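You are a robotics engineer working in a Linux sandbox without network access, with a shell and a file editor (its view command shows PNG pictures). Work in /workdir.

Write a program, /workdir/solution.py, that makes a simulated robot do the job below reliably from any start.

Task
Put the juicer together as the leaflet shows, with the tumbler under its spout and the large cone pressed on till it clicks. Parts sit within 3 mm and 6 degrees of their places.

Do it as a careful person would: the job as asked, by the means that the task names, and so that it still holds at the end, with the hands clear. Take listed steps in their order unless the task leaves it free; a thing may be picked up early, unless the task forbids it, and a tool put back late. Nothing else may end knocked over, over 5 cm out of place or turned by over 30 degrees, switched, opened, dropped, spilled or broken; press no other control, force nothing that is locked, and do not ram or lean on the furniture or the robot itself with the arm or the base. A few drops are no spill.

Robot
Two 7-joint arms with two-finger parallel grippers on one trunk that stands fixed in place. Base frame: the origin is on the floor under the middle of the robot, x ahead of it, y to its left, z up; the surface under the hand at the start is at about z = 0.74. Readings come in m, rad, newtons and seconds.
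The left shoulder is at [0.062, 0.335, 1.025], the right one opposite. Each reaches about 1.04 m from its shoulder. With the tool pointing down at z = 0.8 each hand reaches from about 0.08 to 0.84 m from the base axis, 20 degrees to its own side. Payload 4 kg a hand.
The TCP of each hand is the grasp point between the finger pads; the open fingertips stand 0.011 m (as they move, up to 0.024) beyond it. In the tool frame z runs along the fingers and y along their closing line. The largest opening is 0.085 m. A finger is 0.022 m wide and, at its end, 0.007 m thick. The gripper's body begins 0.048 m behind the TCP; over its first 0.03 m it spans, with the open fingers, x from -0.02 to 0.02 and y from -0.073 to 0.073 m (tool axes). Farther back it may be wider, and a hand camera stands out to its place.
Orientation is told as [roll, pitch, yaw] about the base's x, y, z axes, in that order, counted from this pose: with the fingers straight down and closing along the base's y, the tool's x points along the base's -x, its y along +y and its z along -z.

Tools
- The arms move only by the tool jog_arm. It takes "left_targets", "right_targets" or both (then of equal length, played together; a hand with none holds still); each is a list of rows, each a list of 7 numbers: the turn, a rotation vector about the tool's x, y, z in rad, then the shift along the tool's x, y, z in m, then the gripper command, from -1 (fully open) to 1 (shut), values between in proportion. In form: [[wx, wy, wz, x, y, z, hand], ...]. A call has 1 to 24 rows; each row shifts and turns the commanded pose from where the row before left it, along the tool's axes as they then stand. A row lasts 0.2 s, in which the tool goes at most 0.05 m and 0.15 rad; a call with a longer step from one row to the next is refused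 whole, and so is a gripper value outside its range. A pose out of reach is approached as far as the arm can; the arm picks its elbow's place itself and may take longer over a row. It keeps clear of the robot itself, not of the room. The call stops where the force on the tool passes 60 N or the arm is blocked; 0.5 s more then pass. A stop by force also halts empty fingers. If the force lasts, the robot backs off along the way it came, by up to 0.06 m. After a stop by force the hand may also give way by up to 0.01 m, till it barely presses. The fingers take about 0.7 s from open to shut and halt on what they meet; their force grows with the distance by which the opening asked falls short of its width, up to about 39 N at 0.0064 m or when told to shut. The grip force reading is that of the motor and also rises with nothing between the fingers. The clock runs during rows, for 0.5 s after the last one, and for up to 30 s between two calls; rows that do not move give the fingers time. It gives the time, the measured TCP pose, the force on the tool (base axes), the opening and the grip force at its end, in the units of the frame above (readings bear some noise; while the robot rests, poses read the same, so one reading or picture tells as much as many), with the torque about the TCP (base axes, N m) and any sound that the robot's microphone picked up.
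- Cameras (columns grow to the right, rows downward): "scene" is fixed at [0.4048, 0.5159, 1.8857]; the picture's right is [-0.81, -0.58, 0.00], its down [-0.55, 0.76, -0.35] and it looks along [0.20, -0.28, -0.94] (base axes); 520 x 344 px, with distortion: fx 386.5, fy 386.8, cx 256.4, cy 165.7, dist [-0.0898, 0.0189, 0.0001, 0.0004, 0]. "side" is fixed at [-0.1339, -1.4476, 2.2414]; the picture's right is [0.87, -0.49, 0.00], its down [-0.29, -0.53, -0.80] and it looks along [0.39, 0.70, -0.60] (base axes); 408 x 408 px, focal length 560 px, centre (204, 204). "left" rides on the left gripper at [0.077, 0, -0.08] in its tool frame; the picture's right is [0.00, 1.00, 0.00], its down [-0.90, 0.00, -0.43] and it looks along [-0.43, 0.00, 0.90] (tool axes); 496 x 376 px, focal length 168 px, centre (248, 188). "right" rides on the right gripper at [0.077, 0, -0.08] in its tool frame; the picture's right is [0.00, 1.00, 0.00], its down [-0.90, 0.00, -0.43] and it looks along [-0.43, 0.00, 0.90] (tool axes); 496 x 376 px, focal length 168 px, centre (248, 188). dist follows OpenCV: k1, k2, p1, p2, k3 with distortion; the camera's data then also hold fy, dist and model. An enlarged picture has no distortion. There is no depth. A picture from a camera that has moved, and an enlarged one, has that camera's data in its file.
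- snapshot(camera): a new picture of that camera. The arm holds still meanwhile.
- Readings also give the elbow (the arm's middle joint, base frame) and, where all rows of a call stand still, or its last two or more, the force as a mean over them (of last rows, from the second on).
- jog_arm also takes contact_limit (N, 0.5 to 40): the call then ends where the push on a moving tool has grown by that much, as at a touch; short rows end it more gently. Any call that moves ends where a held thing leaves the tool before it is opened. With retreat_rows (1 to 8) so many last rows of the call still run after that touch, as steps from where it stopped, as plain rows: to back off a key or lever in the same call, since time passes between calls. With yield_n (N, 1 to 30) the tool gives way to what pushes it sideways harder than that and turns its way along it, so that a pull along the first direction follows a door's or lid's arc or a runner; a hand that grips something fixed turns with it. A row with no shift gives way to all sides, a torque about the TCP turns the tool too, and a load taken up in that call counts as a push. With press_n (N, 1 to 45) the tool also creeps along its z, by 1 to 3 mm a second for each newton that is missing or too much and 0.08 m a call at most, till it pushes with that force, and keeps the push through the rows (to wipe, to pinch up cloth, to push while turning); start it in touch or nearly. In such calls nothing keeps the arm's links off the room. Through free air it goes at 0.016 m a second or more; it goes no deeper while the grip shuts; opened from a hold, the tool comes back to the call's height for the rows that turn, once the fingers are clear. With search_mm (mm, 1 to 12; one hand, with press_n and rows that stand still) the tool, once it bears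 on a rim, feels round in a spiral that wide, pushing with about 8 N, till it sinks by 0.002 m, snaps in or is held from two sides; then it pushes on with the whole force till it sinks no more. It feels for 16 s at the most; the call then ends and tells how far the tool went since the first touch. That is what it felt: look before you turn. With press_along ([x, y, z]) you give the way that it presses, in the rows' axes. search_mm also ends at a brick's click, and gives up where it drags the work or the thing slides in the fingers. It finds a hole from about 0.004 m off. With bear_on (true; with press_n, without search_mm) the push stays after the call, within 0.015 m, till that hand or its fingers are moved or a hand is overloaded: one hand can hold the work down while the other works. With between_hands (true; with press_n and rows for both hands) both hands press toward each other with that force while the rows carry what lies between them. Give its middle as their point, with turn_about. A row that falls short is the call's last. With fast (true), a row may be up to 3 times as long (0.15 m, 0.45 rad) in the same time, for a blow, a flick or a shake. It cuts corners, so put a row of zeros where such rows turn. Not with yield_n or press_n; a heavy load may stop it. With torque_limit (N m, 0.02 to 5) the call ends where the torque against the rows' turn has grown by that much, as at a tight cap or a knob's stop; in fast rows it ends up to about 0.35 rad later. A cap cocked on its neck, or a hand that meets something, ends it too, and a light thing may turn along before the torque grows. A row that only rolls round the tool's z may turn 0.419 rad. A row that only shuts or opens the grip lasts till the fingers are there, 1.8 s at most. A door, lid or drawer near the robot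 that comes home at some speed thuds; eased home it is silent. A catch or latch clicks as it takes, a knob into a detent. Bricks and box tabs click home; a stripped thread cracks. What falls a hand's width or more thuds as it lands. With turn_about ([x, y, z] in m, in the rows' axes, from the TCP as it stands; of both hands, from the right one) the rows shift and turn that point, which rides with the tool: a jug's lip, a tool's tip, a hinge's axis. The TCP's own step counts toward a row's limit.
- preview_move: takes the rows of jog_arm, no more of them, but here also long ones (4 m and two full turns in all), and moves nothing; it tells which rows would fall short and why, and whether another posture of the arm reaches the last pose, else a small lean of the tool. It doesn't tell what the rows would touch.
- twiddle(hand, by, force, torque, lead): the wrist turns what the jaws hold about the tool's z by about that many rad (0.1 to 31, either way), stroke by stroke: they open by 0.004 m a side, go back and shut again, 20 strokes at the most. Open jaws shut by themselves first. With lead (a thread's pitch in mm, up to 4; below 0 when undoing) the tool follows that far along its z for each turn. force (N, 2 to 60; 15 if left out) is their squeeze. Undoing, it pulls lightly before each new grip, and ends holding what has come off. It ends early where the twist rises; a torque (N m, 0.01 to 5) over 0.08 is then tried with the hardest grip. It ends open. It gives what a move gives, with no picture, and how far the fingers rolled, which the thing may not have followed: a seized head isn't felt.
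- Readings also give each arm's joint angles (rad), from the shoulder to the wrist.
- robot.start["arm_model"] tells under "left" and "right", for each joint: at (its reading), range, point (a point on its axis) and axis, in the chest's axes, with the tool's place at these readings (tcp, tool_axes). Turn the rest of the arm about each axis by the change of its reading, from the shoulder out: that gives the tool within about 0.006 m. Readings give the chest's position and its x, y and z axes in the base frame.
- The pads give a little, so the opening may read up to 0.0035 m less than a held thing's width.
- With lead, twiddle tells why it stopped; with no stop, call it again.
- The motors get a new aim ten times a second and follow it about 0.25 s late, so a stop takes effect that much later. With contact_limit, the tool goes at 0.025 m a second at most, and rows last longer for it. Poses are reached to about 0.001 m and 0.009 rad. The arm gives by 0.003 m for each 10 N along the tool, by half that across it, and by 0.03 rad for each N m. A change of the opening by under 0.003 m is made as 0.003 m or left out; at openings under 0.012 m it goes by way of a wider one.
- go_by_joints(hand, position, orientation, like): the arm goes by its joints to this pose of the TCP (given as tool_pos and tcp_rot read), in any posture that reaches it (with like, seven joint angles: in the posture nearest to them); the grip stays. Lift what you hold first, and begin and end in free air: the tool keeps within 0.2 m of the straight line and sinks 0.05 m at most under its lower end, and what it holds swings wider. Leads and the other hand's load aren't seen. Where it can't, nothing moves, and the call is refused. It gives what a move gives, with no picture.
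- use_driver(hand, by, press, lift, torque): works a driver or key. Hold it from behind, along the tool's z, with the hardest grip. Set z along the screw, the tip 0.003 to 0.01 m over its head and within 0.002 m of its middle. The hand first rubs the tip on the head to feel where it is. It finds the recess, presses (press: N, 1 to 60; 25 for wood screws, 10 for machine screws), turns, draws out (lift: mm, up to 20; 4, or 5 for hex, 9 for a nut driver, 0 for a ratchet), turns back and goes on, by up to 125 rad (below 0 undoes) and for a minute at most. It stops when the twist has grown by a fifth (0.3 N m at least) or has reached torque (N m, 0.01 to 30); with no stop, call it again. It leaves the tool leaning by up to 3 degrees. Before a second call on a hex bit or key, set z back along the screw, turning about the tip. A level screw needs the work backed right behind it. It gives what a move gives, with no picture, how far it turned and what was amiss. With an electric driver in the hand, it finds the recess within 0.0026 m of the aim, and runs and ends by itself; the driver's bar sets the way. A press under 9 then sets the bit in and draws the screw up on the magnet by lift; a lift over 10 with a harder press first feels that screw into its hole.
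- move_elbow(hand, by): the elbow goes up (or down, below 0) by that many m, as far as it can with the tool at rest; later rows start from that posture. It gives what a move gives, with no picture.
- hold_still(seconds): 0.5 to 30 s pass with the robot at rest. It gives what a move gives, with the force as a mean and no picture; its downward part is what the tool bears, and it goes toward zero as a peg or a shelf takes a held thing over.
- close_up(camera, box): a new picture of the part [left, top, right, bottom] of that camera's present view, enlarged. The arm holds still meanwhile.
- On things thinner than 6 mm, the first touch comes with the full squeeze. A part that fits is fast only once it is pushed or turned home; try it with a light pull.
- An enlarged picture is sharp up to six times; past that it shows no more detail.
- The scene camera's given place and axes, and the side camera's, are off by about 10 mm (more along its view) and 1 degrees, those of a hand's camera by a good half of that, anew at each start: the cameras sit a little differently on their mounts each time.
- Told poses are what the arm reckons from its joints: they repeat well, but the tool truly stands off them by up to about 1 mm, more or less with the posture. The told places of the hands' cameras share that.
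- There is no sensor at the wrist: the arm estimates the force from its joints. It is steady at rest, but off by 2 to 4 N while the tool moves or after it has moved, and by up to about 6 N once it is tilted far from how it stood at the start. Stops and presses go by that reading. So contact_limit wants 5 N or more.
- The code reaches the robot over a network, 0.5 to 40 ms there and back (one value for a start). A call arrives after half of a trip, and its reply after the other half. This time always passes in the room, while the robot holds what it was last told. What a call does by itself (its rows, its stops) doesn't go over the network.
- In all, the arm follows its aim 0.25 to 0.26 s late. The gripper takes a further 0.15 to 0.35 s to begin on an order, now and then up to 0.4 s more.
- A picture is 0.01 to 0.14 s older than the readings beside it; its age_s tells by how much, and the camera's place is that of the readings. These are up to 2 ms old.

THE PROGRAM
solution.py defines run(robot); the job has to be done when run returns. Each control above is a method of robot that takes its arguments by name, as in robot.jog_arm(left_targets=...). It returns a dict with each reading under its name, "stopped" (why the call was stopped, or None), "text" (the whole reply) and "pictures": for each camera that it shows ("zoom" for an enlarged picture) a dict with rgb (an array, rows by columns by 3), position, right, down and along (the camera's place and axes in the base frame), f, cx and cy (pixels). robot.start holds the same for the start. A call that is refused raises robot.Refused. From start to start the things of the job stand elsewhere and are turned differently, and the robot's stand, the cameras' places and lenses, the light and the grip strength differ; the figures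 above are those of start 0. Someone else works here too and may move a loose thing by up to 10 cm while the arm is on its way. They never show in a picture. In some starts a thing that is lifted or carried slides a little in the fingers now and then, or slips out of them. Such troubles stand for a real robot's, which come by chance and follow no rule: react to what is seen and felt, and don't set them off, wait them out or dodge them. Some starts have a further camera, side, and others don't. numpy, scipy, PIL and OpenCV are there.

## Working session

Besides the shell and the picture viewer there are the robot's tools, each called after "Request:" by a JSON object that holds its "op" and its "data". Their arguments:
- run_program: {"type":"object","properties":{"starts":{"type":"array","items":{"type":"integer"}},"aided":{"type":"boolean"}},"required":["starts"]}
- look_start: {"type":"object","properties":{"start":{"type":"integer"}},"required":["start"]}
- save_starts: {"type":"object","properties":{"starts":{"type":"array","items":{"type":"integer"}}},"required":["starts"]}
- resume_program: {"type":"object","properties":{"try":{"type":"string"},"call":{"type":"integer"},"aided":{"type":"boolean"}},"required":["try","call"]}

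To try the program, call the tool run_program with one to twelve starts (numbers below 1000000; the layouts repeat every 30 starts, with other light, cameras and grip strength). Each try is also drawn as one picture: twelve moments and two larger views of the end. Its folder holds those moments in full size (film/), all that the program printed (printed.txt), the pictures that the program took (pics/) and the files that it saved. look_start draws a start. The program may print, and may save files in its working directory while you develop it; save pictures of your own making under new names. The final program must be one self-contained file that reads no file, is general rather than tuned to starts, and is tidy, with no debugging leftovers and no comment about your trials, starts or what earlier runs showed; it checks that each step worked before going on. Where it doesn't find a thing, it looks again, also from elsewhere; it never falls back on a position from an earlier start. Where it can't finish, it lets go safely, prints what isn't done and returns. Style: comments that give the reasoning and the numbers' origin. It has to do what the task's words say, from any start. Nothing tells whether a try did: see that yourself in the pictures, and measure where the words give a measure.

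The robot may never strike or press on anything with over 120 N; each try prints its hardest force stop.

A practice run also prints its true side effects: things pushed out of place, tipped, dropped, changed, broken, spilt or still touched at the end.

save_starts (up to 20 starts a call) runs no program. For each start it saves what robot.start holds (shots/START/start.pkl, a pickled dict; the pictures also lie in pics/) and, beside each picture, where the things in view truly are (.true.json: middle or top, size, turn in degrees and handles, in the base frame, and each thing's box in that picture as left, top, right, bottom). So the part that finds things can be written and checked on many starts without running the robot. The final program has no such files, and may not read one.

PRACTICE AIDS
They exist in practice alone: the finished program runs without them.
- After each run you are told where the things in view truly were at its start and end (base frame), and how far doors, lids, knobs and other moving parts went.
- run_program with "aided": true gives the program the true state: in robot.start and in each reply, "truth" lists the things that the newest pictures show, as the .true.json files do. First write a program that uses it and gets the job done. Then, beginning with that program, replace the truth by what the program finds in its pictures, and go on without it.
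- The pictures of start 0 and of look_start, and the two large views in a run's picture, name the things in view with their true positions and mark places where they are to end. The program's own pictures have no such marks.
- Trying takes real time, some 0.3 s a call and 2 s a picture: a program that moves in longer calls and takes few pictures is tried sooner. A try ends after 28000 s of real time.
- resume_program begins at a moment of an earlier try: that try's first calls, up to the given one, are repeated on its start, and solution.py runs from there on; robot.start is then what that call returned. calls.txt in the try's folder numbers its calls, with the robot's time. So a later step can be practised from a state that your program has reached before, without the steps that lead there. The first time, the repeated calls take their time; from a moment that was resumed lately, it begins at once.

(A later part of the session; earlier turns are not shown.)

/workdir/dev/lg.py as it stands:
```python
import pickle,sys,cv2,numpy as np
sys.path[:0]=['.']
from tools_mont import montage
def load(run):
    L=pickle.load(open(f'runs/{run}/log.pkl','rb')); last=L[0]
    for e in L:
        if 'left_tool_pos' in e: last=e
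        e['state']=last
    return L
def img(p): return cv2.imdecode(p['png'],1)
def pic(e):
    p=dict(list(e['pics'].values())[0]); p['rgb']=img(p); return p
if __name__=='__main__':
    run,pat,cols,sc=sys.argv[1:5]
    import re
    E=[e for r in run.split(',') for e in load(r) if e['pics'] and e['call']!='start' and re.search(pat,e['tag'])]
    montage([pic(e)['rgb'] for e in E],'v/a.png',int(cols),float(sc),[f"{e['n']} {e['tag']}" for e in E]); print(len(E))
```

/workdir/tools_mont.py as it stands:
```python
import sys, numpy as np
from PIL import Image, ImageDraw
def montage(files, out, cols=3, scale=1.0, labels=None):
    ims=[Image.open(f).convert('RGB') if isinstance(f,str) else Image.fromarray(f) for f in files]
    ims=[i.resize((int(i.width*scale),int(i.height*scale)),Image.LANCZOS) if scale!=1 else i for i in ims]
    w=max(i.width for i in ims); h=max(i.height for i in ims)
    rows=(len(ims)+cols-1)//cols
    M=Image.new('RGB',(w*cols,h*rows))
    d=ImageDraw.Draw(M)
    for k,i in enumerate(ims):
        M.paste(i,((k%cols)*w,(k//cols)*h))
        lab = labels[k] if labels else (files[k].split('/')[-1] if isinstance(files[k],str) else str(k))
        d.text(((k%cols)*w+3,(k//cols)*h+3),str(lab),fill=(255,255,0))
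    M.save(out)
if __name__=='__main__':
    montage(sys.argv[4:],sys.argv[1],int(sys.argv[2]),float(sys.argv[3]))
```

Request:
{"op": "run_program", "data": {"starts": [0,1,2,4,5,7,9,11,12,13,14,17], "aided": true}}

```text
start 0: the program ran to its end; ended at 31 s after 19 calls; force stops 0; side effects: none; picture: runs/009_start0/film.png
truly, at the start (base frame, m): juicer base middle [0.512, 0.249, 0.8], turned -129.0 degrees; drip block middle [0.554, 0.512, 0.748], turned 106.0 degrees; amber tumbler middle [0.511, 0.037, 0.774], turned 72.0 degrees; drive shaft middle [0.703, -0.175, 0.777], turned -106.0 degrees; juice bowl middle [0.771, 0.332, 0.764], turned -113.0 degrees; pulp strainer middle [0.922, -0.063, 0.76], turned 162.0 degrees; small cone middle [0.734, 0.052, 0.764], turned -164.0 degrees; dust cover middle [0.761, 0.569, 0.78], turned 136.0 degrees; large cone middle [0.623, 0.053, 0.771], turned 48.0 degrees; shaft stand middle [0.703, -0.175, 0.749], turned -106.0 degrees
truly, at the end (base frame, m): juicer base middle [0.512, 0.249, 0.8], turned -129.0 degrees; drip block middle [0.554, 0.512, 0.748], turned 106.0 degrees; amber tumbler middle [0.511, 0.037, 0.774], turned 72.0 degrees; drive shaft middle [0.703, -0.175, 0.777], turned -106.0 degrees; juice bowl middle [0.771, 0.332, 0.764], turned -113.0 degrees; pulp strainer middle [0.922, -0.063, 0.76], turned 162.0 degrees; small cone middle [0.734, 0.052, 0.764], turned -164.0 degrees; dust cover middle [0.761, 0.569, 0.78], turned 136.0 degrees; large cone middle [0.623, 0.053, 0.771], turned 48.0 degrees; shaft stand middle [0.703, -0.175, 0.749], turned -106.0 degrees
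Traceback (most recent call last):
  File "solution.py", line 471, in run
    try: job(robot)
         ~~~^^^^^^^
  File "solution.py", line 486, in job
    a.travel(frame((.58,y*g+.05,1.08),tool_axes(-g*np.pi/2,.2)),none)
    ~~~~~~~~^^^^^^^^^^^^^^^^^^^^^^^^^^^^^^^^^^^^^^^^^^^^^^^^^^^^^^^^^
  File "solution.py", line 324, in travel
    raise Trouble(f"the {self.side} arm did not arrive: {stopped or 'out of reach'}")
<run_path>.Trouble: the right arm did not arrive: out of reach

start 1: the program ran to its end; ended at 32 s after 19 calls; force stops 0; side effects: none; picture: runs/009_start1/film.png
truly, at the start (base frame, m): juicer base middle [0.677, -0.091, 0.8], turned -91.0 degrees; drip block middle [0.446, 0.046, 0.748], turned -11.0 degrees; amber tumbler middle [0.447, -0.048, 0.774], turned -117.0 degrees; drive shaft middle [0.497, -0.259, 0.777], turned -96.0 degrees; juice bowl middle [0.738, 0.116, 0.764], turned 73.0 degrees; pulp strainer middle [0.881, -0.283, 0.76], turned -82.0 degrees; small cone middle [0.475, 0.165, 0.764], turned 135.0 degrees; dust cover middle [0.611, 0.326, 0.78], turned 20.0 degrees; large cone middle [0.63, -0.37, 0.771], turned -132.0 degrees; shaft stand middle [0.497, -0.259, 0.749], turned -96.0 degrees
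truly, at the end (base frame, m): juicer base middle [0.677, -0.091, 0.8], turned -91.0 degrees; drip block middle [0.446, 0.046, 0.748], turned -11.0 degrees; amber tumbler middle [0.447, -0.048, 0.774], turned -117.0 degrees; drive shaft middle [0.497, -0.259, 0.777], turned -96.0 degrees; juice bowl middle [0.738, 0.116, 0.764], turned 73.0 degrees; pulp strainer middle [0.881, -0.283, 0.76], turned -82.0 degrees; small cone middle [0.475, 0.165, 0.764], turned 135.0 degrees; dust cover middle [0.611, 0.326, 0.78], turned 20.0 degrees; large cone middle [0.63, -0.37, 0.771], turned -132.0 degrees; shaft stand middle [0.497, -0.259, 0.749], turned -96.0 degrees
Traceback (most recent call last):
  File "solution.py", line 471, in run
    try: job(robot)
         ~~~^^^^^^^
  File "solution.py", line 486, in job
    a.travel(frame((.58,y*g+.05,1.08),tool_axes(-g*np.pi/2,.2)),none)
    ~~~~~~~~^^^^^^^^^^^^^^^^^^^^^^^^^^^^^^^^^^^^^^^^^^^^^^^^^^^^^^^^^
  File "solution.py", line 324, in travel
    raise Trouble(f"the {self.side} arm did not arrive: {stopped or 'out of reach'}")
<run_path>.Trouble: the right arm did not arrive: out of reach

start 2: the program ran to its end; ended at 33 s after 19 calls; force stops 0; side effects: none; picture: runs/009_start2/film.png
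truly, at the start (base frame, m): juicer base middle [0.671, 0.075, 0.8], turned -95.0 degrees; drip block middle [0.49, -0.015, 0.748], turned 29.0 degrees; amber tumbler middle [0.574, -0.263, 0.774], turned -75.0 degrees; drive shaft middle [0.468, -0.165, 0.777], turned -101.0 degrees; juice bowl middle [0.735, 0.264, 0.764], turned -118.0 degrees; pulp strainer middle [0.717, -0.096, 0.76], turned -93.0 degrees; small cone middle [0.412, 0.292, 0.764], turned -115.0 degrees; dust cover middle [0.747, 0.469, 0.78], turned -35.0 degrees; large cone middle [0.7, -0.254, 0.771], turned 33.0 degrees; shaft stand middle [0.468, -0.165, 0.749], turned -101.0 degrees
truly, at the end (base frame, m): juicer base middle [0.671, 0.075, 0.8], turned -95.0 degrees; drip block middle [0.49, -0.015, 0.748], turned 29.0 degrees; amber tumbler middle [0.574, -0.263, 0.774], turned -75.0 degrees; drive shaft middle [0.468, -0.165, 0.777], turned -101.0 degrees; juice bowl middle [0.735, 0.264, 0.764], turned -118.0 degrees; pulp strainer middle [0.717, -0.096, 0.76], turned -93.0 degrees; small cone middle [0.412, 0.292, 0.764], turned -115.0 degrees; dust cover middle [0.747, 0.469, 0.78], turned -35.0 degrees; large cone middle [0.7, -0.254, 0.771], turned 33.0 degrees; shaft stand middle [0.468, -0.165, 0.749], turned -101.0 degrees
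Traceback (most recent call last):
  File "solution.py", line 471, in run
    try: job(robot)
         ~~~^^^^^^^
  File "solution.py", line 486, in job
    a.travel(frame((.58,y*g+.05,1.08),tool_axes(-g*np.pi/2,.2)),none)
    ~~~~~~~~^^^^^^^^^^^^^^^^^^^^^^^^^^^^^^^^^^^^^^^^^^^^^^^^^^^^^^^^^
  File "solution.py", line 324, in travel
    raise Trouble(f"the {self.side} arm did not arrive: {stopped or 'out of reach'}")
<run_path>.Trouble: the right arm did not arrive: out of reach

start 4: the program ran to its end; ended at 34 s after 19 calls; force stops 0; side effects: none; picture: runs/009_start4/film.png
truly, at the start (base frame, m): juicer base middle [0.622, -0.004, 0.8], turned -93.0 degrees; drip block middle [0.429, 0.0, 0.748], turned -79.0 degrees; amber tumbler middle [0.602, -0.164, 0.774], turned -102.0 degrees; drive shaft middle [0.612, -0.325, 0.777], turned -94.0 degrees; juice bowl middle [0.692, 0.183, 0.764], turned -120.0 degrees; pulp strainer middle [0.744, -0.191, 0.76], turned -12.0 degrees; small cone middle [0.434, 0.227, 0.764], turned -104.0 degrees; dust cover middle [0.687, 0.392, 0.78], turned 24.0 degrees; large cone middle [0.44, -0.209, 0.771], turned -162.0 degrees; shaft stand middle [0.612, -0.325, 0.749], turned -94.0 degrees
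truly, at the end (base frame, m): juicer base middle [0.622, -0.004, 0.8], turned -93.0 degrees; drip block middle [0.429, 0.0, 0.748], turned -79.0 degrees; amber tumbler middle [0.602, -0.164, 0.774], turned -102.0 degrees; drive shaft middle [0.612, -0.325, 0.777], turned -94.0 degrees; juice bowl middle [0.692, 0.183, 0.764], turned -120.0 degrees; pulp strainer middle [0.744, -0.191, 0.76], turned -12.0 degrees; small cone middle [0.434, 0.227, 0.764], turned -104.0 degrees; dust cover middle [0.687, 0.392, 0.78], turned 24.0 degrees; large cone middle [0.44, -0.209, 0.771], turned -162.0 degrees
Traceback (most recent call last):
  File "solution.py", line 471, in run
    try: job(robot)
         ~~~^^^^^^^
  File "solution.py", line 486, in job
    a.travel(frame((.58,y*g+.05,1.08),tool_axes(-g*np.pi/2,.2)),none)
    ~~~~~~~~^^^^^^^^^^^^^^^^^^^^^^^^^^^^^^^^^^^^^^^^^^^^^^^^^^^^^^^^^
  File "solution.py", line 324, in travel
    raise Trouble(f"the {self.side} arm did not arrive: {stopped or 'out of reach'}")
<run_path>.Trouble: the right arm did not arrive: out of reach

start 5: the program ran to its end; ended at 33 s after 19 calls; force stops 0; side effects: none; picture: runs/009_start5/film.png
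truly, at the start (base frame, m): juicer base middle [0.681, 0.086, 0.8], turned -76.0 degrees; drip block middle [0.463, 0.199, 0.748], turned -14.0 degrees; amber tumbler middle [0.411, 0.023, 0.774], turned 50.0 degrees; drive shaft middle [0.506, -0.15, 0.777], turned -66.0 degrees; juice bowl middle [0.603, 0.287, 0.764], turned -95.0 degrees; pulp strainer middle [0.724, -0.13, 0.76], turned -100.0 degrees; small cone middle [0.429, 0.333, 0.764], turned -4.0 degrees; dust cover middle [0.563, 0.459, 0.78], turned -74.0 degrees; large cone middle [0.538, -0.331, 0.771], turned 22.0 degrees; shaft stand middle [0.506, -0.15, 0.749], turned -66.0 degrees
truly, at the end (base frame, m): juicer base middle [0.681, 0.086, 0.8], turned -76.0 degrees; drip block middle [0.463, 0.199, 0.748], turned -14.0 degrees; amber tumbler middle [0.411, 0.023, 0.774], turned 50.0 degrees; drive shaft middle [0.506, -0.15, 0.777], turned -66.0 degrees; juice bowl middle [0.603, 0.287, 0.764], turned -95.0 degrees; pulp strainer middle [0.724, -0.13, 0.76], turned -100.0 degrees; small cone middle [0.429, 0.333, 0.764], turned -4.0 degrees; dust cover middle [0.563, 0.459, 0.78], turned -74.0 degrees; large cone middle [0.538, -0.331, 0.771], turned 22.0 degrees; shaft stand middle [0.506, -0.15, 0.749], turned -66.0 degrees
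Traceback (most recent call last):
  File "solution.py", line 471, in run
    try: job(robot)
         ~~~^^^^^^^
  File "solution.py", line 486, in job
    a.travel(frame((.58,y*g+.05,1.08),tool_axes(-g*np.pi/2,.2)),none)
    ~~~~~~~~^^^^^^^^^^^^^^^^^^^^^^^^^^^^^^^^^^^^^^^^^^^^^^^^^^^^^^^^^
  File "solution.py", line 324, in travel
    raise Trouble(f"the {self.side} arm did not arrive: {stopped or 'out of reach'}")
<run_path>.Trouble: the right arm did not arrive: out of reach

start 7: the program ran to its end; ended at 32 s after 19 calls; force stops 0; side effects: none; picture: runs/009_start7/film.png
truly, at the start (base frame, m): juicer base middle [0.635, 0.012, 0.8], turned -89.0 degrees; drip block middle [0.488, -0.141, 0.748], turned 83.0 degrees; amber tumbler middle [0.377, -0.208, 0.774], turned -152.0 degrees; drive shaft middle [0.537, -0.219, 0.777], turned -102.0 degrees; juice bowl middle [0.657, 0.223, 0.764], turned -98.0 degrees; pulp strainer middle [0.863, -0.103, 0.76], turned -83.0 degrees; small cone middle [0.79, 0.035, 0.764], turned -79.0 degrees; dust cover middle [0.616, 0.426, 0.78], turned -128.0 degrees; large cone middle [0.643, -0.292, 0.771], turned -40.0 degrees; shaft stand middle [0.537, -0.219, 0.749], turned -102.0 degrees
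truly, at the end (base frame, m): juicer base middle [0.635, 0.012, 0.8], turned -89.0 degrees; drip block middle [0.488, -0.141, 0.748], turned 83.0 degrees; amber tumbler middle [0.377, -0.208, 0.774], turned -152.0 degrees; drive shaft middle [0.537, -0.219, 0.777], turned -102.0 degrees; juice bowl middle [0.657, 0.223, 0.764], turned -98.0 degrees; pulp strainer middle [0.863, -0.103, 0.76], turned -83.0 degrees; small cone middle [0.79, 0.035, 0.764], turned -79.0 degrees; dust cover middle [0.616, 0.426, 0.78], turned -128.0 degrees; large cone middle [0.643, -0.292, 0.771], turned -40.0 degrees; shaft stand middle [0.537, -0.219, 0.749], turned -102.0 degrees
Traceback (most recent call last):
  File "solution.py", line 471, in run
    try: job(robot)
         ~~~^^^^^^^
  File "solution.py", line 486, in job
    a.travel(frame((.58,y*g+.05,1.08),tool_axes(-g*np.pi/2,.2)),none)
    ~~~~~~~~^^^^^^^^^^^^^^^^^^^^^^^^^^^^^^^^^^^^^^^^^^^^^^^^^^^^^^^^^
  File "solution.py", line 324, in travel
    raise Trouble(f"the {self.side} arm did not arrive: {stopped or 'out of reach'}")
<run_path>.Trouble: the right arm did not arrive: out of reach

start 9: the program ran to its end; ended at 41 s after 20 calls; force stops 0; side effects: none; picture: runs/009_start9/film.png
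truly, at the start (base frame, m): juicer base middle [0.609, 0.11, 0.8], turned -92.0 degrees; drip block middle [0.47, 0.245, 0.748], turned -57.0 degrees; amber tumbler middle [0.784, 0.133, 0.774], turned 26.0 degrees; drive shaft middle [0.63, -0.077, 0.777], turned -85.0 degrees; juice bowl middle [0.694, 0.297, 0.764], turned -114.0 degrees; pulp strainer middle [0.773, -0.132, 0.76], turned -82.0 degrees; small cone middle [0.442, 0.388, 0.764], turned 31.0 degrees; dust cover middle [0.631, 0.538, 0.78], turned -178.0 degrees; large cone middle [0.459, -0.145, 0.771], turned -73.0 degrees; shaft stand middle [0.63, -0.077, 0.749], turned -85.0 degrees
truly, at the end (base frame, m): juicer base middle [0.609, 0.11, 0.8], turned -92.0 degrees; drip block middle [0.47, 0.245, 0.748], turned -57.0 degrees; amber tumbler middle [0.784, 0.133, 0.774], turned 26.0 degrees; drive shaft middle [0.63, -0.077, 0.777], turned -85.0 degrees; juice bowl middle [0.694, 0.297, 0.764], turned -114.0 degrees; pulp strainer middle [0.773, -0.132, 0.76], turned -82.0 degrees; small cone middle [0.442, 0.388, 0.764], turned 31.0 degrees; dust cover middle [0.631, 0.538, 0.78], turned -178.0 degrees; large cone middle [0.459, -0.145, 0.771], turned -73.0 degrees; shaft stand middle [0.63, -0.077, 0.749], turned -85.0 degrees
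normalise left [2.199, -0.414, 2.349, 1.351, 0.29, 1.497, -0.201]
   -> [-0.386, 0.337, 0.002, 1.34, 0.002, 1.461, 0.016]
Traceback (most recent call last):
  File "solution.py", line 471, in run
    try: job(robot)
         ~~~^^^^^^^
  File "solution.py", line 486, in job
    a.travel(frame((.58,y*g+.05,1.08),tool_axes(-g*np.pi/2,.2)),none)
    ~~~~~~~~^^^^^^^^^^^^^^^^^^^^^^^^^^^^^^^^^^^^^^^^^^^^^^^^^^^^^^^^^
  File "solution.py", line 324, in travel
    raise Trouble(f"the {self.side} arm did not arrive: {stopped or 'out of reach'}")
<run_path>.Trouble: the right arm did not arrive: out of reach

start 11: the program ran to its end; ended at 32 s after 19 calls; force stops 0; side effects: none; picture: runs/009_start11/film.png
truly, at the start (base frame, m): juicer base middle [0.648, 0.09, 0.8], turned -89.0 degrees; drip block middle [0.466, 0.177, 0.748], turned 118.0 degrees; amber tumbler middle [0.365, 0.07, 0.774], turned -140.0 degrees; drive shaft middle [0.521, -0.15, 0.777], turned -110.0 degrees; juice bowl middle [0.7, 0.278, 0.764], turned -111.0 degrees; pulp strainer middle [0.7, -0.108, 0.76], turned -98.0 degrees; small cone middle [0.428, 0.371, 0.764], turned -82.0 degrees; dust cover middle [0.623, 0.561, 0.78], turned -73.0 degrees; large cone middle [0.486, -0.242, 0.771], turned -174.0 degrees; shaft stand middle [0.521, -0.15, 0.749], turned -110.0 degrees
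truly, at the end (base frame, m): juicer base middle [0.648, 0.09, 0.8], turned -89.0 degrees; drip block middle [0.466, 0.177, 0.748], turned 118.0 degrees; amber tumbler middle [0.365, 0.07, 0.774], turned -140.0 degrees; drive shaft middle [0.521, -0.15, 0.777], turned -110.0 degrees; juice bowl middle [0.7, 0.278, 0.764], turned -111.0 degrees; pulp strainer middle [0.7, -0.108, 0.76], turned -98.0 degrees; small cone middle [0.428, 0.371, 0.764], turned -82.0 degrees; dust cover middle [0.623, 0.561, 0.78], turned -73.0 degrees; large cone middle [0.486, -0.242, 0.771], turned -174.0 degrees; shaft stand middle [0.521, -0.15, 0.749], turned -110.0 degrees
Traceback (most recent call last):
  File "solution.py", line 471, in run
    try: job(robot)
         ~~~^^^^^^^
  File "solution.py", line 486, in job
    a.travel(frame((.58,y*g+.05,1.08),tool_axes(-g*np.pi/2,.2)),none)
    ~~~~~~~~^^^^^^^^^^^^^^^^^^^^^^^^^^^^^^^^^^^^^^^^^^^^^^^^^^^^^^^^^
  File "solution.py", line 324, in travel
    raise Trouble(f"the {self.side} arm did not arrive: {stopped or 'out of reach'}")
<run_path>.Trouble: the right arm did not arrive: out of reach

start 12: the program ran to its end; ended at 33 s after 19 calls; force stops 0; side effects: none; picture: runs/009_start12/film.png
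truly, at the start (base frame, m): juicer base middle [0.469, 0.124, 0.8], turned -109.0 degrees; drip block middle [0.623, 0.391, 0.748], turned 121.0 degrees; amber tumbler middle [0.57, -0.111, 0.774], turned -89.0 degrees; drive shaft middle [0.563, -0.305, 0.777], turned -84.0 degrees; juice bowl middle [0.726, 0.172, 0.764], turned -118.0 degrees; pulp strainer middle [0.721, -0.292, 0.76], turned 145.0 degrees; small cone middle [0.533, 0.365, 0.764], turned -89.0 degrees; dust cover middle [0.766, 0.398, 0.78], turned -81.0 degrees; large cone middle [0.407, -0.349, 0.771], turned -154.0 degrees; shaft stand middle [0.563, -0.305, 0.749], turned -84.0 degrees
truly, at the end (base frame, m): juicer base middle [0.469, 0.124, 0.8], turned -109.0 degrees; drip block middle [0.623, 0.391, 0.748], turned 121.0 degrees; amber tumbler middle [0.57, -0.111, 0.774], turned -89.0 degrees; drive shaft middle [0.563, -0.305, 0.777], turned -84.0 degrees; juice bowl middle [0.726, 0.172, 0.764], turned -118.0 degrees; pulp strainer middle [0.721, -0.292, 0.76], turned 145.0 degrees; small cone middle [0.533, 0.365, 0.764], turned -89.0 degrees; dust cover middle [0.766, 0.398, 0.78], turned -81.0 degrees; large cone middle [0.407, -0.349, 0.771], turned -154.0 degrees
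Traceback (most recent call last):
  File "solution.py", line 471, in run
    try: job(robot)
         ~~~^^^^^^^
  File "solution.py", line 486, in job
    a.travel(frame((.58,y*g+.05,1.08),tool_axes(-g*np.pi/2,.2)),none)
    ~~~~~~~~^^^^^^^^^^^^^^^^^^^^^^^^^^^^^^^^^^^^^^^^^^^^^^^^^^^^^^^^^
  File "solution.py", line 324, in travel
    raise Trouble(f"the {self.side} arm did not arrive: {stopped or 'out of reach'}")
<run_path>.Trouble: the right arm did not arrive: out of reach

start 13: the program ran to its end; ended at 34 s after 19 calls; force stops 0; side effects: none; picture: runs/009_start13/film.png
truly, at the start (base frame, m): juicer base middle [0.623, -0.068, 0.8], turned -94.0 degrees; drip block middle [0.463, 0.247, 0.748], turned -83.0 degrees; amber tumbler middle [0.449, 0.02, 0.774], turned -10.0 degrees; drive shaft middle [0.526, -0.245, 0.777], turned -109.0 degrees; juice bowl middle [0.689, 0.124, 0.764], turned -113.0 degrees; pulp strainer middle [0.696, -0.294, 0.76], turned 49.0 degrees; small cone middle [0.552, 0.177, 0.764], turned -6.0 degrees; dust cover middle [0.73, 0.343, 0.78], turned -70.0 degrees; large cone middle [0.497, -0.405, 0.771], turned 33.0 degrees; shaft stand middle [0.526, -0.245, 0.749], turned -109.0 degrees
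truly, at the end (base frame, m): juicer base middle [0.623, -0.068, 0.8], turned -94.0 degrees; drip block middle [0.463, 0.247, 0.748], turned -83.0 degrees; amber tumbler middle [0.449, 0.02, 0.774], turned -10.0 degrees; drive shaft middle [0.526, -0.245, 0.777], turned -109.0 degrees; juice bowl middle [0.689, 0.124, 0.764], turned -113.0 degrees; pulp strainer middle [0.696, -0.294, 0.76], turned 49.0 degrees; small cone middle [0.552, 0.177, 0.764], turned -6.0 degrees; dust cover middle [0.73, 0.343, 0.78], turned -70.0 degrees; large cone middle [0.497, -0.405, 0.771], turned 33.0 degrees; shaft stand middle [0.526, -0.245, 0.749], turned -109.0 degrees
Traceback (most recent call last):
  File "solution.py", line 471, in run
    try: job(robot)
         ~~~^^^^^^^
  File "solution.py", line 486, in job
    a.travel(frame((.58,y*g+.05,1.08),tool_axes(-g*np.pi/2,.2)),none)
    ~~~~~~~~^^^^^^^^^^^^^^^^^^^^^^^^^^^^^^^^^^^^^^^^^^^^^^^^^^^^^^^^^
  File "solution.py", line 324, in travel
    raise Trouble(f"the {self.side} arm did not arrive: {stopped or 'out of reach'}")
<run_path>.Trouble: the right arm did not arrive: out of reach

start 14: the program ran to its end; ended at 38 s after 20 calls; force stops 0; side effects: none; picture: runs/009_start14/film.png
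truly, at the start (base frame, m): juicer base middle [0.672, 0.149, 0.8], turned -86.0 degrees; drip block middle [0.497, 0.303, 0.748], turned 48.0 degrees; amber tumbler middle [0.725, -0.22, 0.774], turned 167.0 degrees; drive shaft middle [0.473, -0.028, 0.777], turned -84.0 degrees; juice bowl middle [0.696, 0.358, 0.764], turned -112.0 degrees; pulp strainer middle [0.807, -0.063, 0.76], turned 180.0 degrees; small cone middle [0.533, 0.45, 0.764], turned 32.0 degrees; dust cover middle [0.664, 0.573, 0.78], turned 117.0 degrees; large cone middle [0.64, -0.014, 0.771], turned 146.0 degrees
truly, at the end (base frame, m): juicer base middle [0.672, 0.149, 0.8], turned -86.0 degrees; drip block middle [0.497, 0.303, 0.748], turned 48.0 degrees; amber tumbler middle [0.725, -0.22, 0.774], turned 167.0 degrees; drive shaft middle [0.473, -0.028, 0.777], turned -84.0 degrees; juice bowl middle [0.696, 0.358, 0.764], turned -112.0 degrees; pulp strainer middle [0.807, -0.063, 0.76], turned 180.0 degrees; small cone middle [0.533, 0.45, 0.764], turned 32.0 degrees; dust cover middle [0.664, 0.573, 0.78], turned 117.0 degrees; large cone middle [0.64, -0.014, 0.771], turned 146.0 degrees; shaft stand middle [0.473, -0.028, 0.749], turned -84.0 degrees
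normalise left [2.232, -0.403, 2.409, 1.351, 0.264, 1.489, -0.173]
   -> [-0.386, 0.344, -0.002, 1.33, 0.005, 1.473, 0.016]
Traceback (most recent call last):
  File "solution.py", line 471, in run
    try: job(robot)
         ~~~^^^^^^^
  File "solution.py", line 486, in job
    a.travel(frame((.58,y*g+.05,1.08),tool_axes(-g*np.pi/2,.2)),none)
    ~~~~~~~~^^^^^^^^^^^^^^^^^^^^^^^^^^^^^^^^^^^^^^^^^^^^^^^^^^^^^^^^^
  File "solution.py", line 324, in travel
    raise Trouble(f"the {self.side} arm did not arrive: {stopped or 'out of reach'}")
<run_path>.Trouble: the right arm did not arrive: out of reach

start 17: the program ran to its end; ended at 32 s after 19 calls; force stops 0; side effects: none; picture: runs/009_start17/film.png
truly, at the start (base frame, m): juicer base middle [0.654, -0.105, 0.8], turned -122.0 degrees; drip block middle [0.587, 0.108, 0.748], turned -33.0 degrees; amber tumbler middle [0.456, -0.033, 0.774], turned -121.0 degrees; drive shaft middle [0.51, -0.262, 0.777], turned -122.0 degrees; juice bowl middle [0.766, 0.131, 0.764], turned -121.0 degrees; pulp strainer middle [0.677, -0.42, 0.76], turned -41.0 degrees; small cone middle [0.71, 0.332, 0.764], turned -77.0 degrees; dust cover middle [0.587, 0.355, 0.78], turned 177.0 degrees; large cone middle [0.477, -0.389, 0.771], turned -120.0 degrees; shaft stand middle [0.51, -0.262, 0.749], turned -122.0 degrees
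truly, at the end (base frame, m): juicer base middle [0.654, -0.105, 0.8], turned -122.0 degrees; drip block middle [0.587, 0.108, 0.748], turned -33.0 degrees; amber tumbler middle [0.456, -0.033, 0.774], turned -121.0 degrees; drive shaft middle [0.51, -0.262, 0.777], turned -122.0 degrees; juice bowl middle [0.766, 0.131, 0.764], turned -121.0 degrees; pulp strainer middle [0.677, -0.42, 0.76], turned -41.0 degrees; small cone middle [0.71, 0.332, 0.764], turned -77.0 degrees; dust cover middle [0.587, 0.355, 0.78], turned 177.0 degrees; large cone middle [0.477, -0.389, 0.771], turned -120.0 degrees; shaft stand middle [0.51, -0.262, 0.749], turned -122.0 degrees
Traceback (most recent call last):
  File "solution.py", line 471, in run
    try: job(robot)
         ~~~^^^^^^^
  File "solution.py", line 486, in job
    a.travel(frame((.58,y*g+.05,1.08),tool_axes(-g*np.pi/2,.2)),none)
    ~~~~~~~~^^^^^^^^^^^^^^^^^^^^^^^^^^^^^^^^^^^^^^^^^^^^^^^^^^^^^^^^^
  File "solution.py", line 324, in travel
    raise Trouble(f"the {self.side} arm did not arrive: {stopped or 'out of reach'}")
<run_path>.Trouble: the right arm did not arrive: out of reach
```

```bash
cd /workdir; python dev/lg.py 009_start9,009_start12 'survey|fingers' 5 0.76
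```

```text
16
```

```bash
cd /workdir; ls; ls src dev runs | head -120; cat src/s1_geom.py
```

```text
dev
pics
runs
shots
solution.py
src
start0
tools_mont.py
v
dev:
c1.py
c2.py
c3.py
fix.pkl
fix2.pkl
g0.py
g1.py
g2.py
lg.py
pr.sh
pts.pkl
spy.py
tplan.py
truth.py
vis0.py
x1.py
x2.py
x3.py
x4.py
x_lib.py
y1.py
y2.py

runs:
002_start0
003_start0
004_start3
005_start3
006_start1
006_start3
006_start5
007_start2
007_start4
007_start5
008_start0
008_start10
008_start3
008_start6
008_start8
008_start9
009_start0
009_start1
009_start11
009_start12
009_start13
009_start14
009_start17
009_start2
009_start4
009_start5
009_start7
009_start9

src:
s1_geom.py
s3_arm.py
s4_plan.py
"""Assemble the citrus juicer in the order of its leaflet."""
from dataclasses import dataclass

import cv2
import numpy as np

TABLE = 0.74
UP = np.array([0.0, 0.0, 1.0])
DOWNWARD = np.diag([-1.0, 1.0, -1.0])   # the tool's axes at roll = pitch = yaw = 0


class Trouble(Exception):
    """A step did not go as planned. The caller may look again and retry."""


# ---------------------------------------------------------------- frames (4 x 4 matrices)

def rot(vector):
    return cv2.Rodrigues(np.asarray(vector, float))[0]


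def rotvec(matrix):
    """Rotation vector of a matrix; exact for tiny angles too, which OpenCV rounds to zero."""
    skew = np.array([matrix[2, 1] - matrix[1, 2], matrix[0, 2] - matrix[2, 0], matrix[1, 0] - matrix[0, 1]]) / 2
    sine, cosine = np.linalg.norm(skew), (np.trace(matrix) - 1) / 2
    if cosine < -0.99:
        return cv2.Rodrigues(np.ascontiguousarray(matrix))[0].ravel()
    return skew * np.arctan2(sine, cosine) / max(sine, 1e-12)


def frame(position=(0, 0, 0), axes=np.eye(3)):
    result = np.eye(4)
    result[:3, :3], result[:3, 3] = axes, position
    return result


def upright(x, y, z=TABLE, yaw=0.0):
    return frame((x, y, z), rot(UP * yaw))


def spin(angle):
    return upright(0, 0, 0, angle)


def shifted(pose, vector):
    return frame(vector) @ pose


def raised(pose, height):
    return shifted(pose, UP * height)


def inv(pose):
    return frame(-pose[:3, :3].T @ pose[:3, 3], pose[:3, :3].T)


def apply(pose, points):
    return np.asarray(points, float) @ pose[:3, :3].T + pose[:3, 3]


def tool_axes(yaw, lean):
    """Fingers leaning about their closing line; a positive lean puts the camera on the upper side."""
    return rot(UP * yaw) @ rot([0, lean, 0]) @ DOWNWARD


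def wrap(angle, period=2 * np.pi):
    return (angle + period / 2) % period - period / 2


def yaw_of(pose):
    return np.arctan2(pose[1, 0] - pose[0, 1], pose[0, 0] + pose[1, 1])


def tilt_of(pose):
    return np.arccos(np.clip(pose[2, 2], -1, 1))


def apart(a, b):
    return np.linalg.norm(a[:3, 3] - b[:3, 3])


def blend(a, b, count, turn=None):
    """Poses from a (left out) to b. Tilt and yaw change separately, the yaw by `turn` if given."""
    yaw_a, yaw_b = yaw_of(a), yaw_of(b)
    turn = wrap(yaw_b - yaw_a) if turn is None else turn
    tilt_a, tilt_b = rotvec(a[:3, :3] @ rot(-UP * yaw_a)), rotvec(b[:3, :3] @ rot(-UP * yaw_b))
    return [frame(a[:3, 3] + s * (b[:3, 3] - a[:3, 3]), rot(tilt_a + s * (tilt_b - tilt_a)) @ rot(UP * (yaw_a + s * turn)))
            for s in np.arange(1, count + 1) / count]


def ring(radius, z, count=24):
    angle = np.arange(count) * 2 * np.pi / count
    return np.column_stack([radius * np.cos(angle), radius * np.sin(angle), np.full(count, z)])


# ---------------------------------------------------------------- the parts

@dataclass
class Part:
    """A part's frame lies on its axis, level with its foot; x points to the base's nose when assembled."""
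    name: str
    solids: list            # (x of the centre, inner radius, outer radius, top); the first one is gripped
    seat: tuple = None      # (x, z) of its foot in the base's frame when assembled
    entry: float = 0.0      # height over the seat from which it can first touch what it goes on to
    width: float = 0.0      # between the pads
    opening: float = 0.0    # of the fingers on the way to it
    tips: float = 0.0       # height of the lowest fingertip corner over the foot
    offset: float = 0.0     # of the grip from the axis, along the closing line
    faces: int = 0          # directions it can be gripped from; 0 if it is round there
    fits: int = 0           # turns in which it fits its seat; 0 if any turn will do
    pose: np.ndarray = None
    placed: bool = False

    @property
    def radius(self):
        return max(outer for x, _, outer, _ in self.solids if x == 0)

    @property
    def height(self):
        return max(top for *_, top in self.solids)

    def underside(self):
        return np.concatenate([ring(outer * k, 0) + [x, 0, 0] for x, _, outer, _ in self.solids for k in (0.5, 1)])


def make_parts():
    """Sizes were triangulated from hand-camera pictures of the parts."""
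    parts = [
        Part("base", [(0, 0, 0.071, 0.103), (0, 0.060, 0.066, 0.117), (0, 0, 0.012, 0.120),
                      (0, 0, 0.080, 0.012), (0.105, 0, 0.062, 0.012)]),
        Part("stand", [(0, 0, 0.026, 0.018)]),
        Part("block", [(0, 0, 0.036, 0.016)], (0.110, 0.014), 0.005, 0.054, 0.072, 0.0065, faces=4, fits=2),
        Part("tumbler", [(0, 0, 0.027, 0.068)], (0.110, 0.030), 0.0, 0.053, 0.072, 0.042),
        Part("shaft", [(0, 0, 0.007, 0.066)], (0, 0.105), 0.015, 0.012, 0.034, 0.030, faces=6, fits=6),
        Part("bowl", [(0, 0, 0.0165, 0.022), (0, 0.056, 0.068, 0.048), (0.085, 0, 0.018, 0.022)],
             (0, 0.105), 0.066, 0.033, 0.048, 0.0085, fits=1),
        Part("strainer", [(0, 0.0605, 0.069, 0.040)], (0, 0.130), 0.041, 0.003, 0.022, 0.027, offset=0.0621),
        Part("small cone", [(0, 0, 0.021, 0.048)], (0, 0.136), 0.035, 0.042, 0.058, 0.002, fits=6),
        Part("large cone", [(0, 0, 0.029, 0.062)], (0, 0.138), 0.046, 0.058, 0.072, 0.0025),
        Part("cover", [(0, 0, 0.012, 0.080), (0, 0, 0.068, 0.056)], (0, 0.156), 0.042, 0.023, 0.044, 0.062),
    ]
    return {part.name: part for part in parts}


def solids_of(parts):
    """Rows of (x, y, inner radius, outer radius, top) in the base frame, each filled down to the table."""
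    rows = [(*apply(part.pose, [x, 0, 0])[:2], inner, outer, part.pose[2, 3] + top)
            for part in parts if part.pose is not None for x, inner, outer, top in part.solids]
    return np.array(rows).reshape(-1, 5)


def gaps(points, solids):
    """Level and upright distance from each point to each solid; both are negative inside."""
    radius = np.hypot(points[:, 0, None] - solids[:, 0], points[:, 1, None] - solids[:, 1])
    inner = np.where(solids[:, 2] > 0, solids[:, 2], -1.0)
    return np.maximum(inner - radius, radius - solids[:, 3]), points[:, 2, None] - solids[:, 4]


def clearance(points, solids):
    if not len(solids):
        return 1.0
    level, above = gaps(points, solids)
    return np.hypot(np.maximum(level, 0), np.maximum(above, 0)).min()


def rise_to_clear(points, solids, margin):
    """How far the points have to go up to pass over the table and all solids near them."""
    level, above = gaps(points, solids)
    return margin - min(points[:, 2].min() - TABLE, above[level < margin].min(initial=1.0))
```

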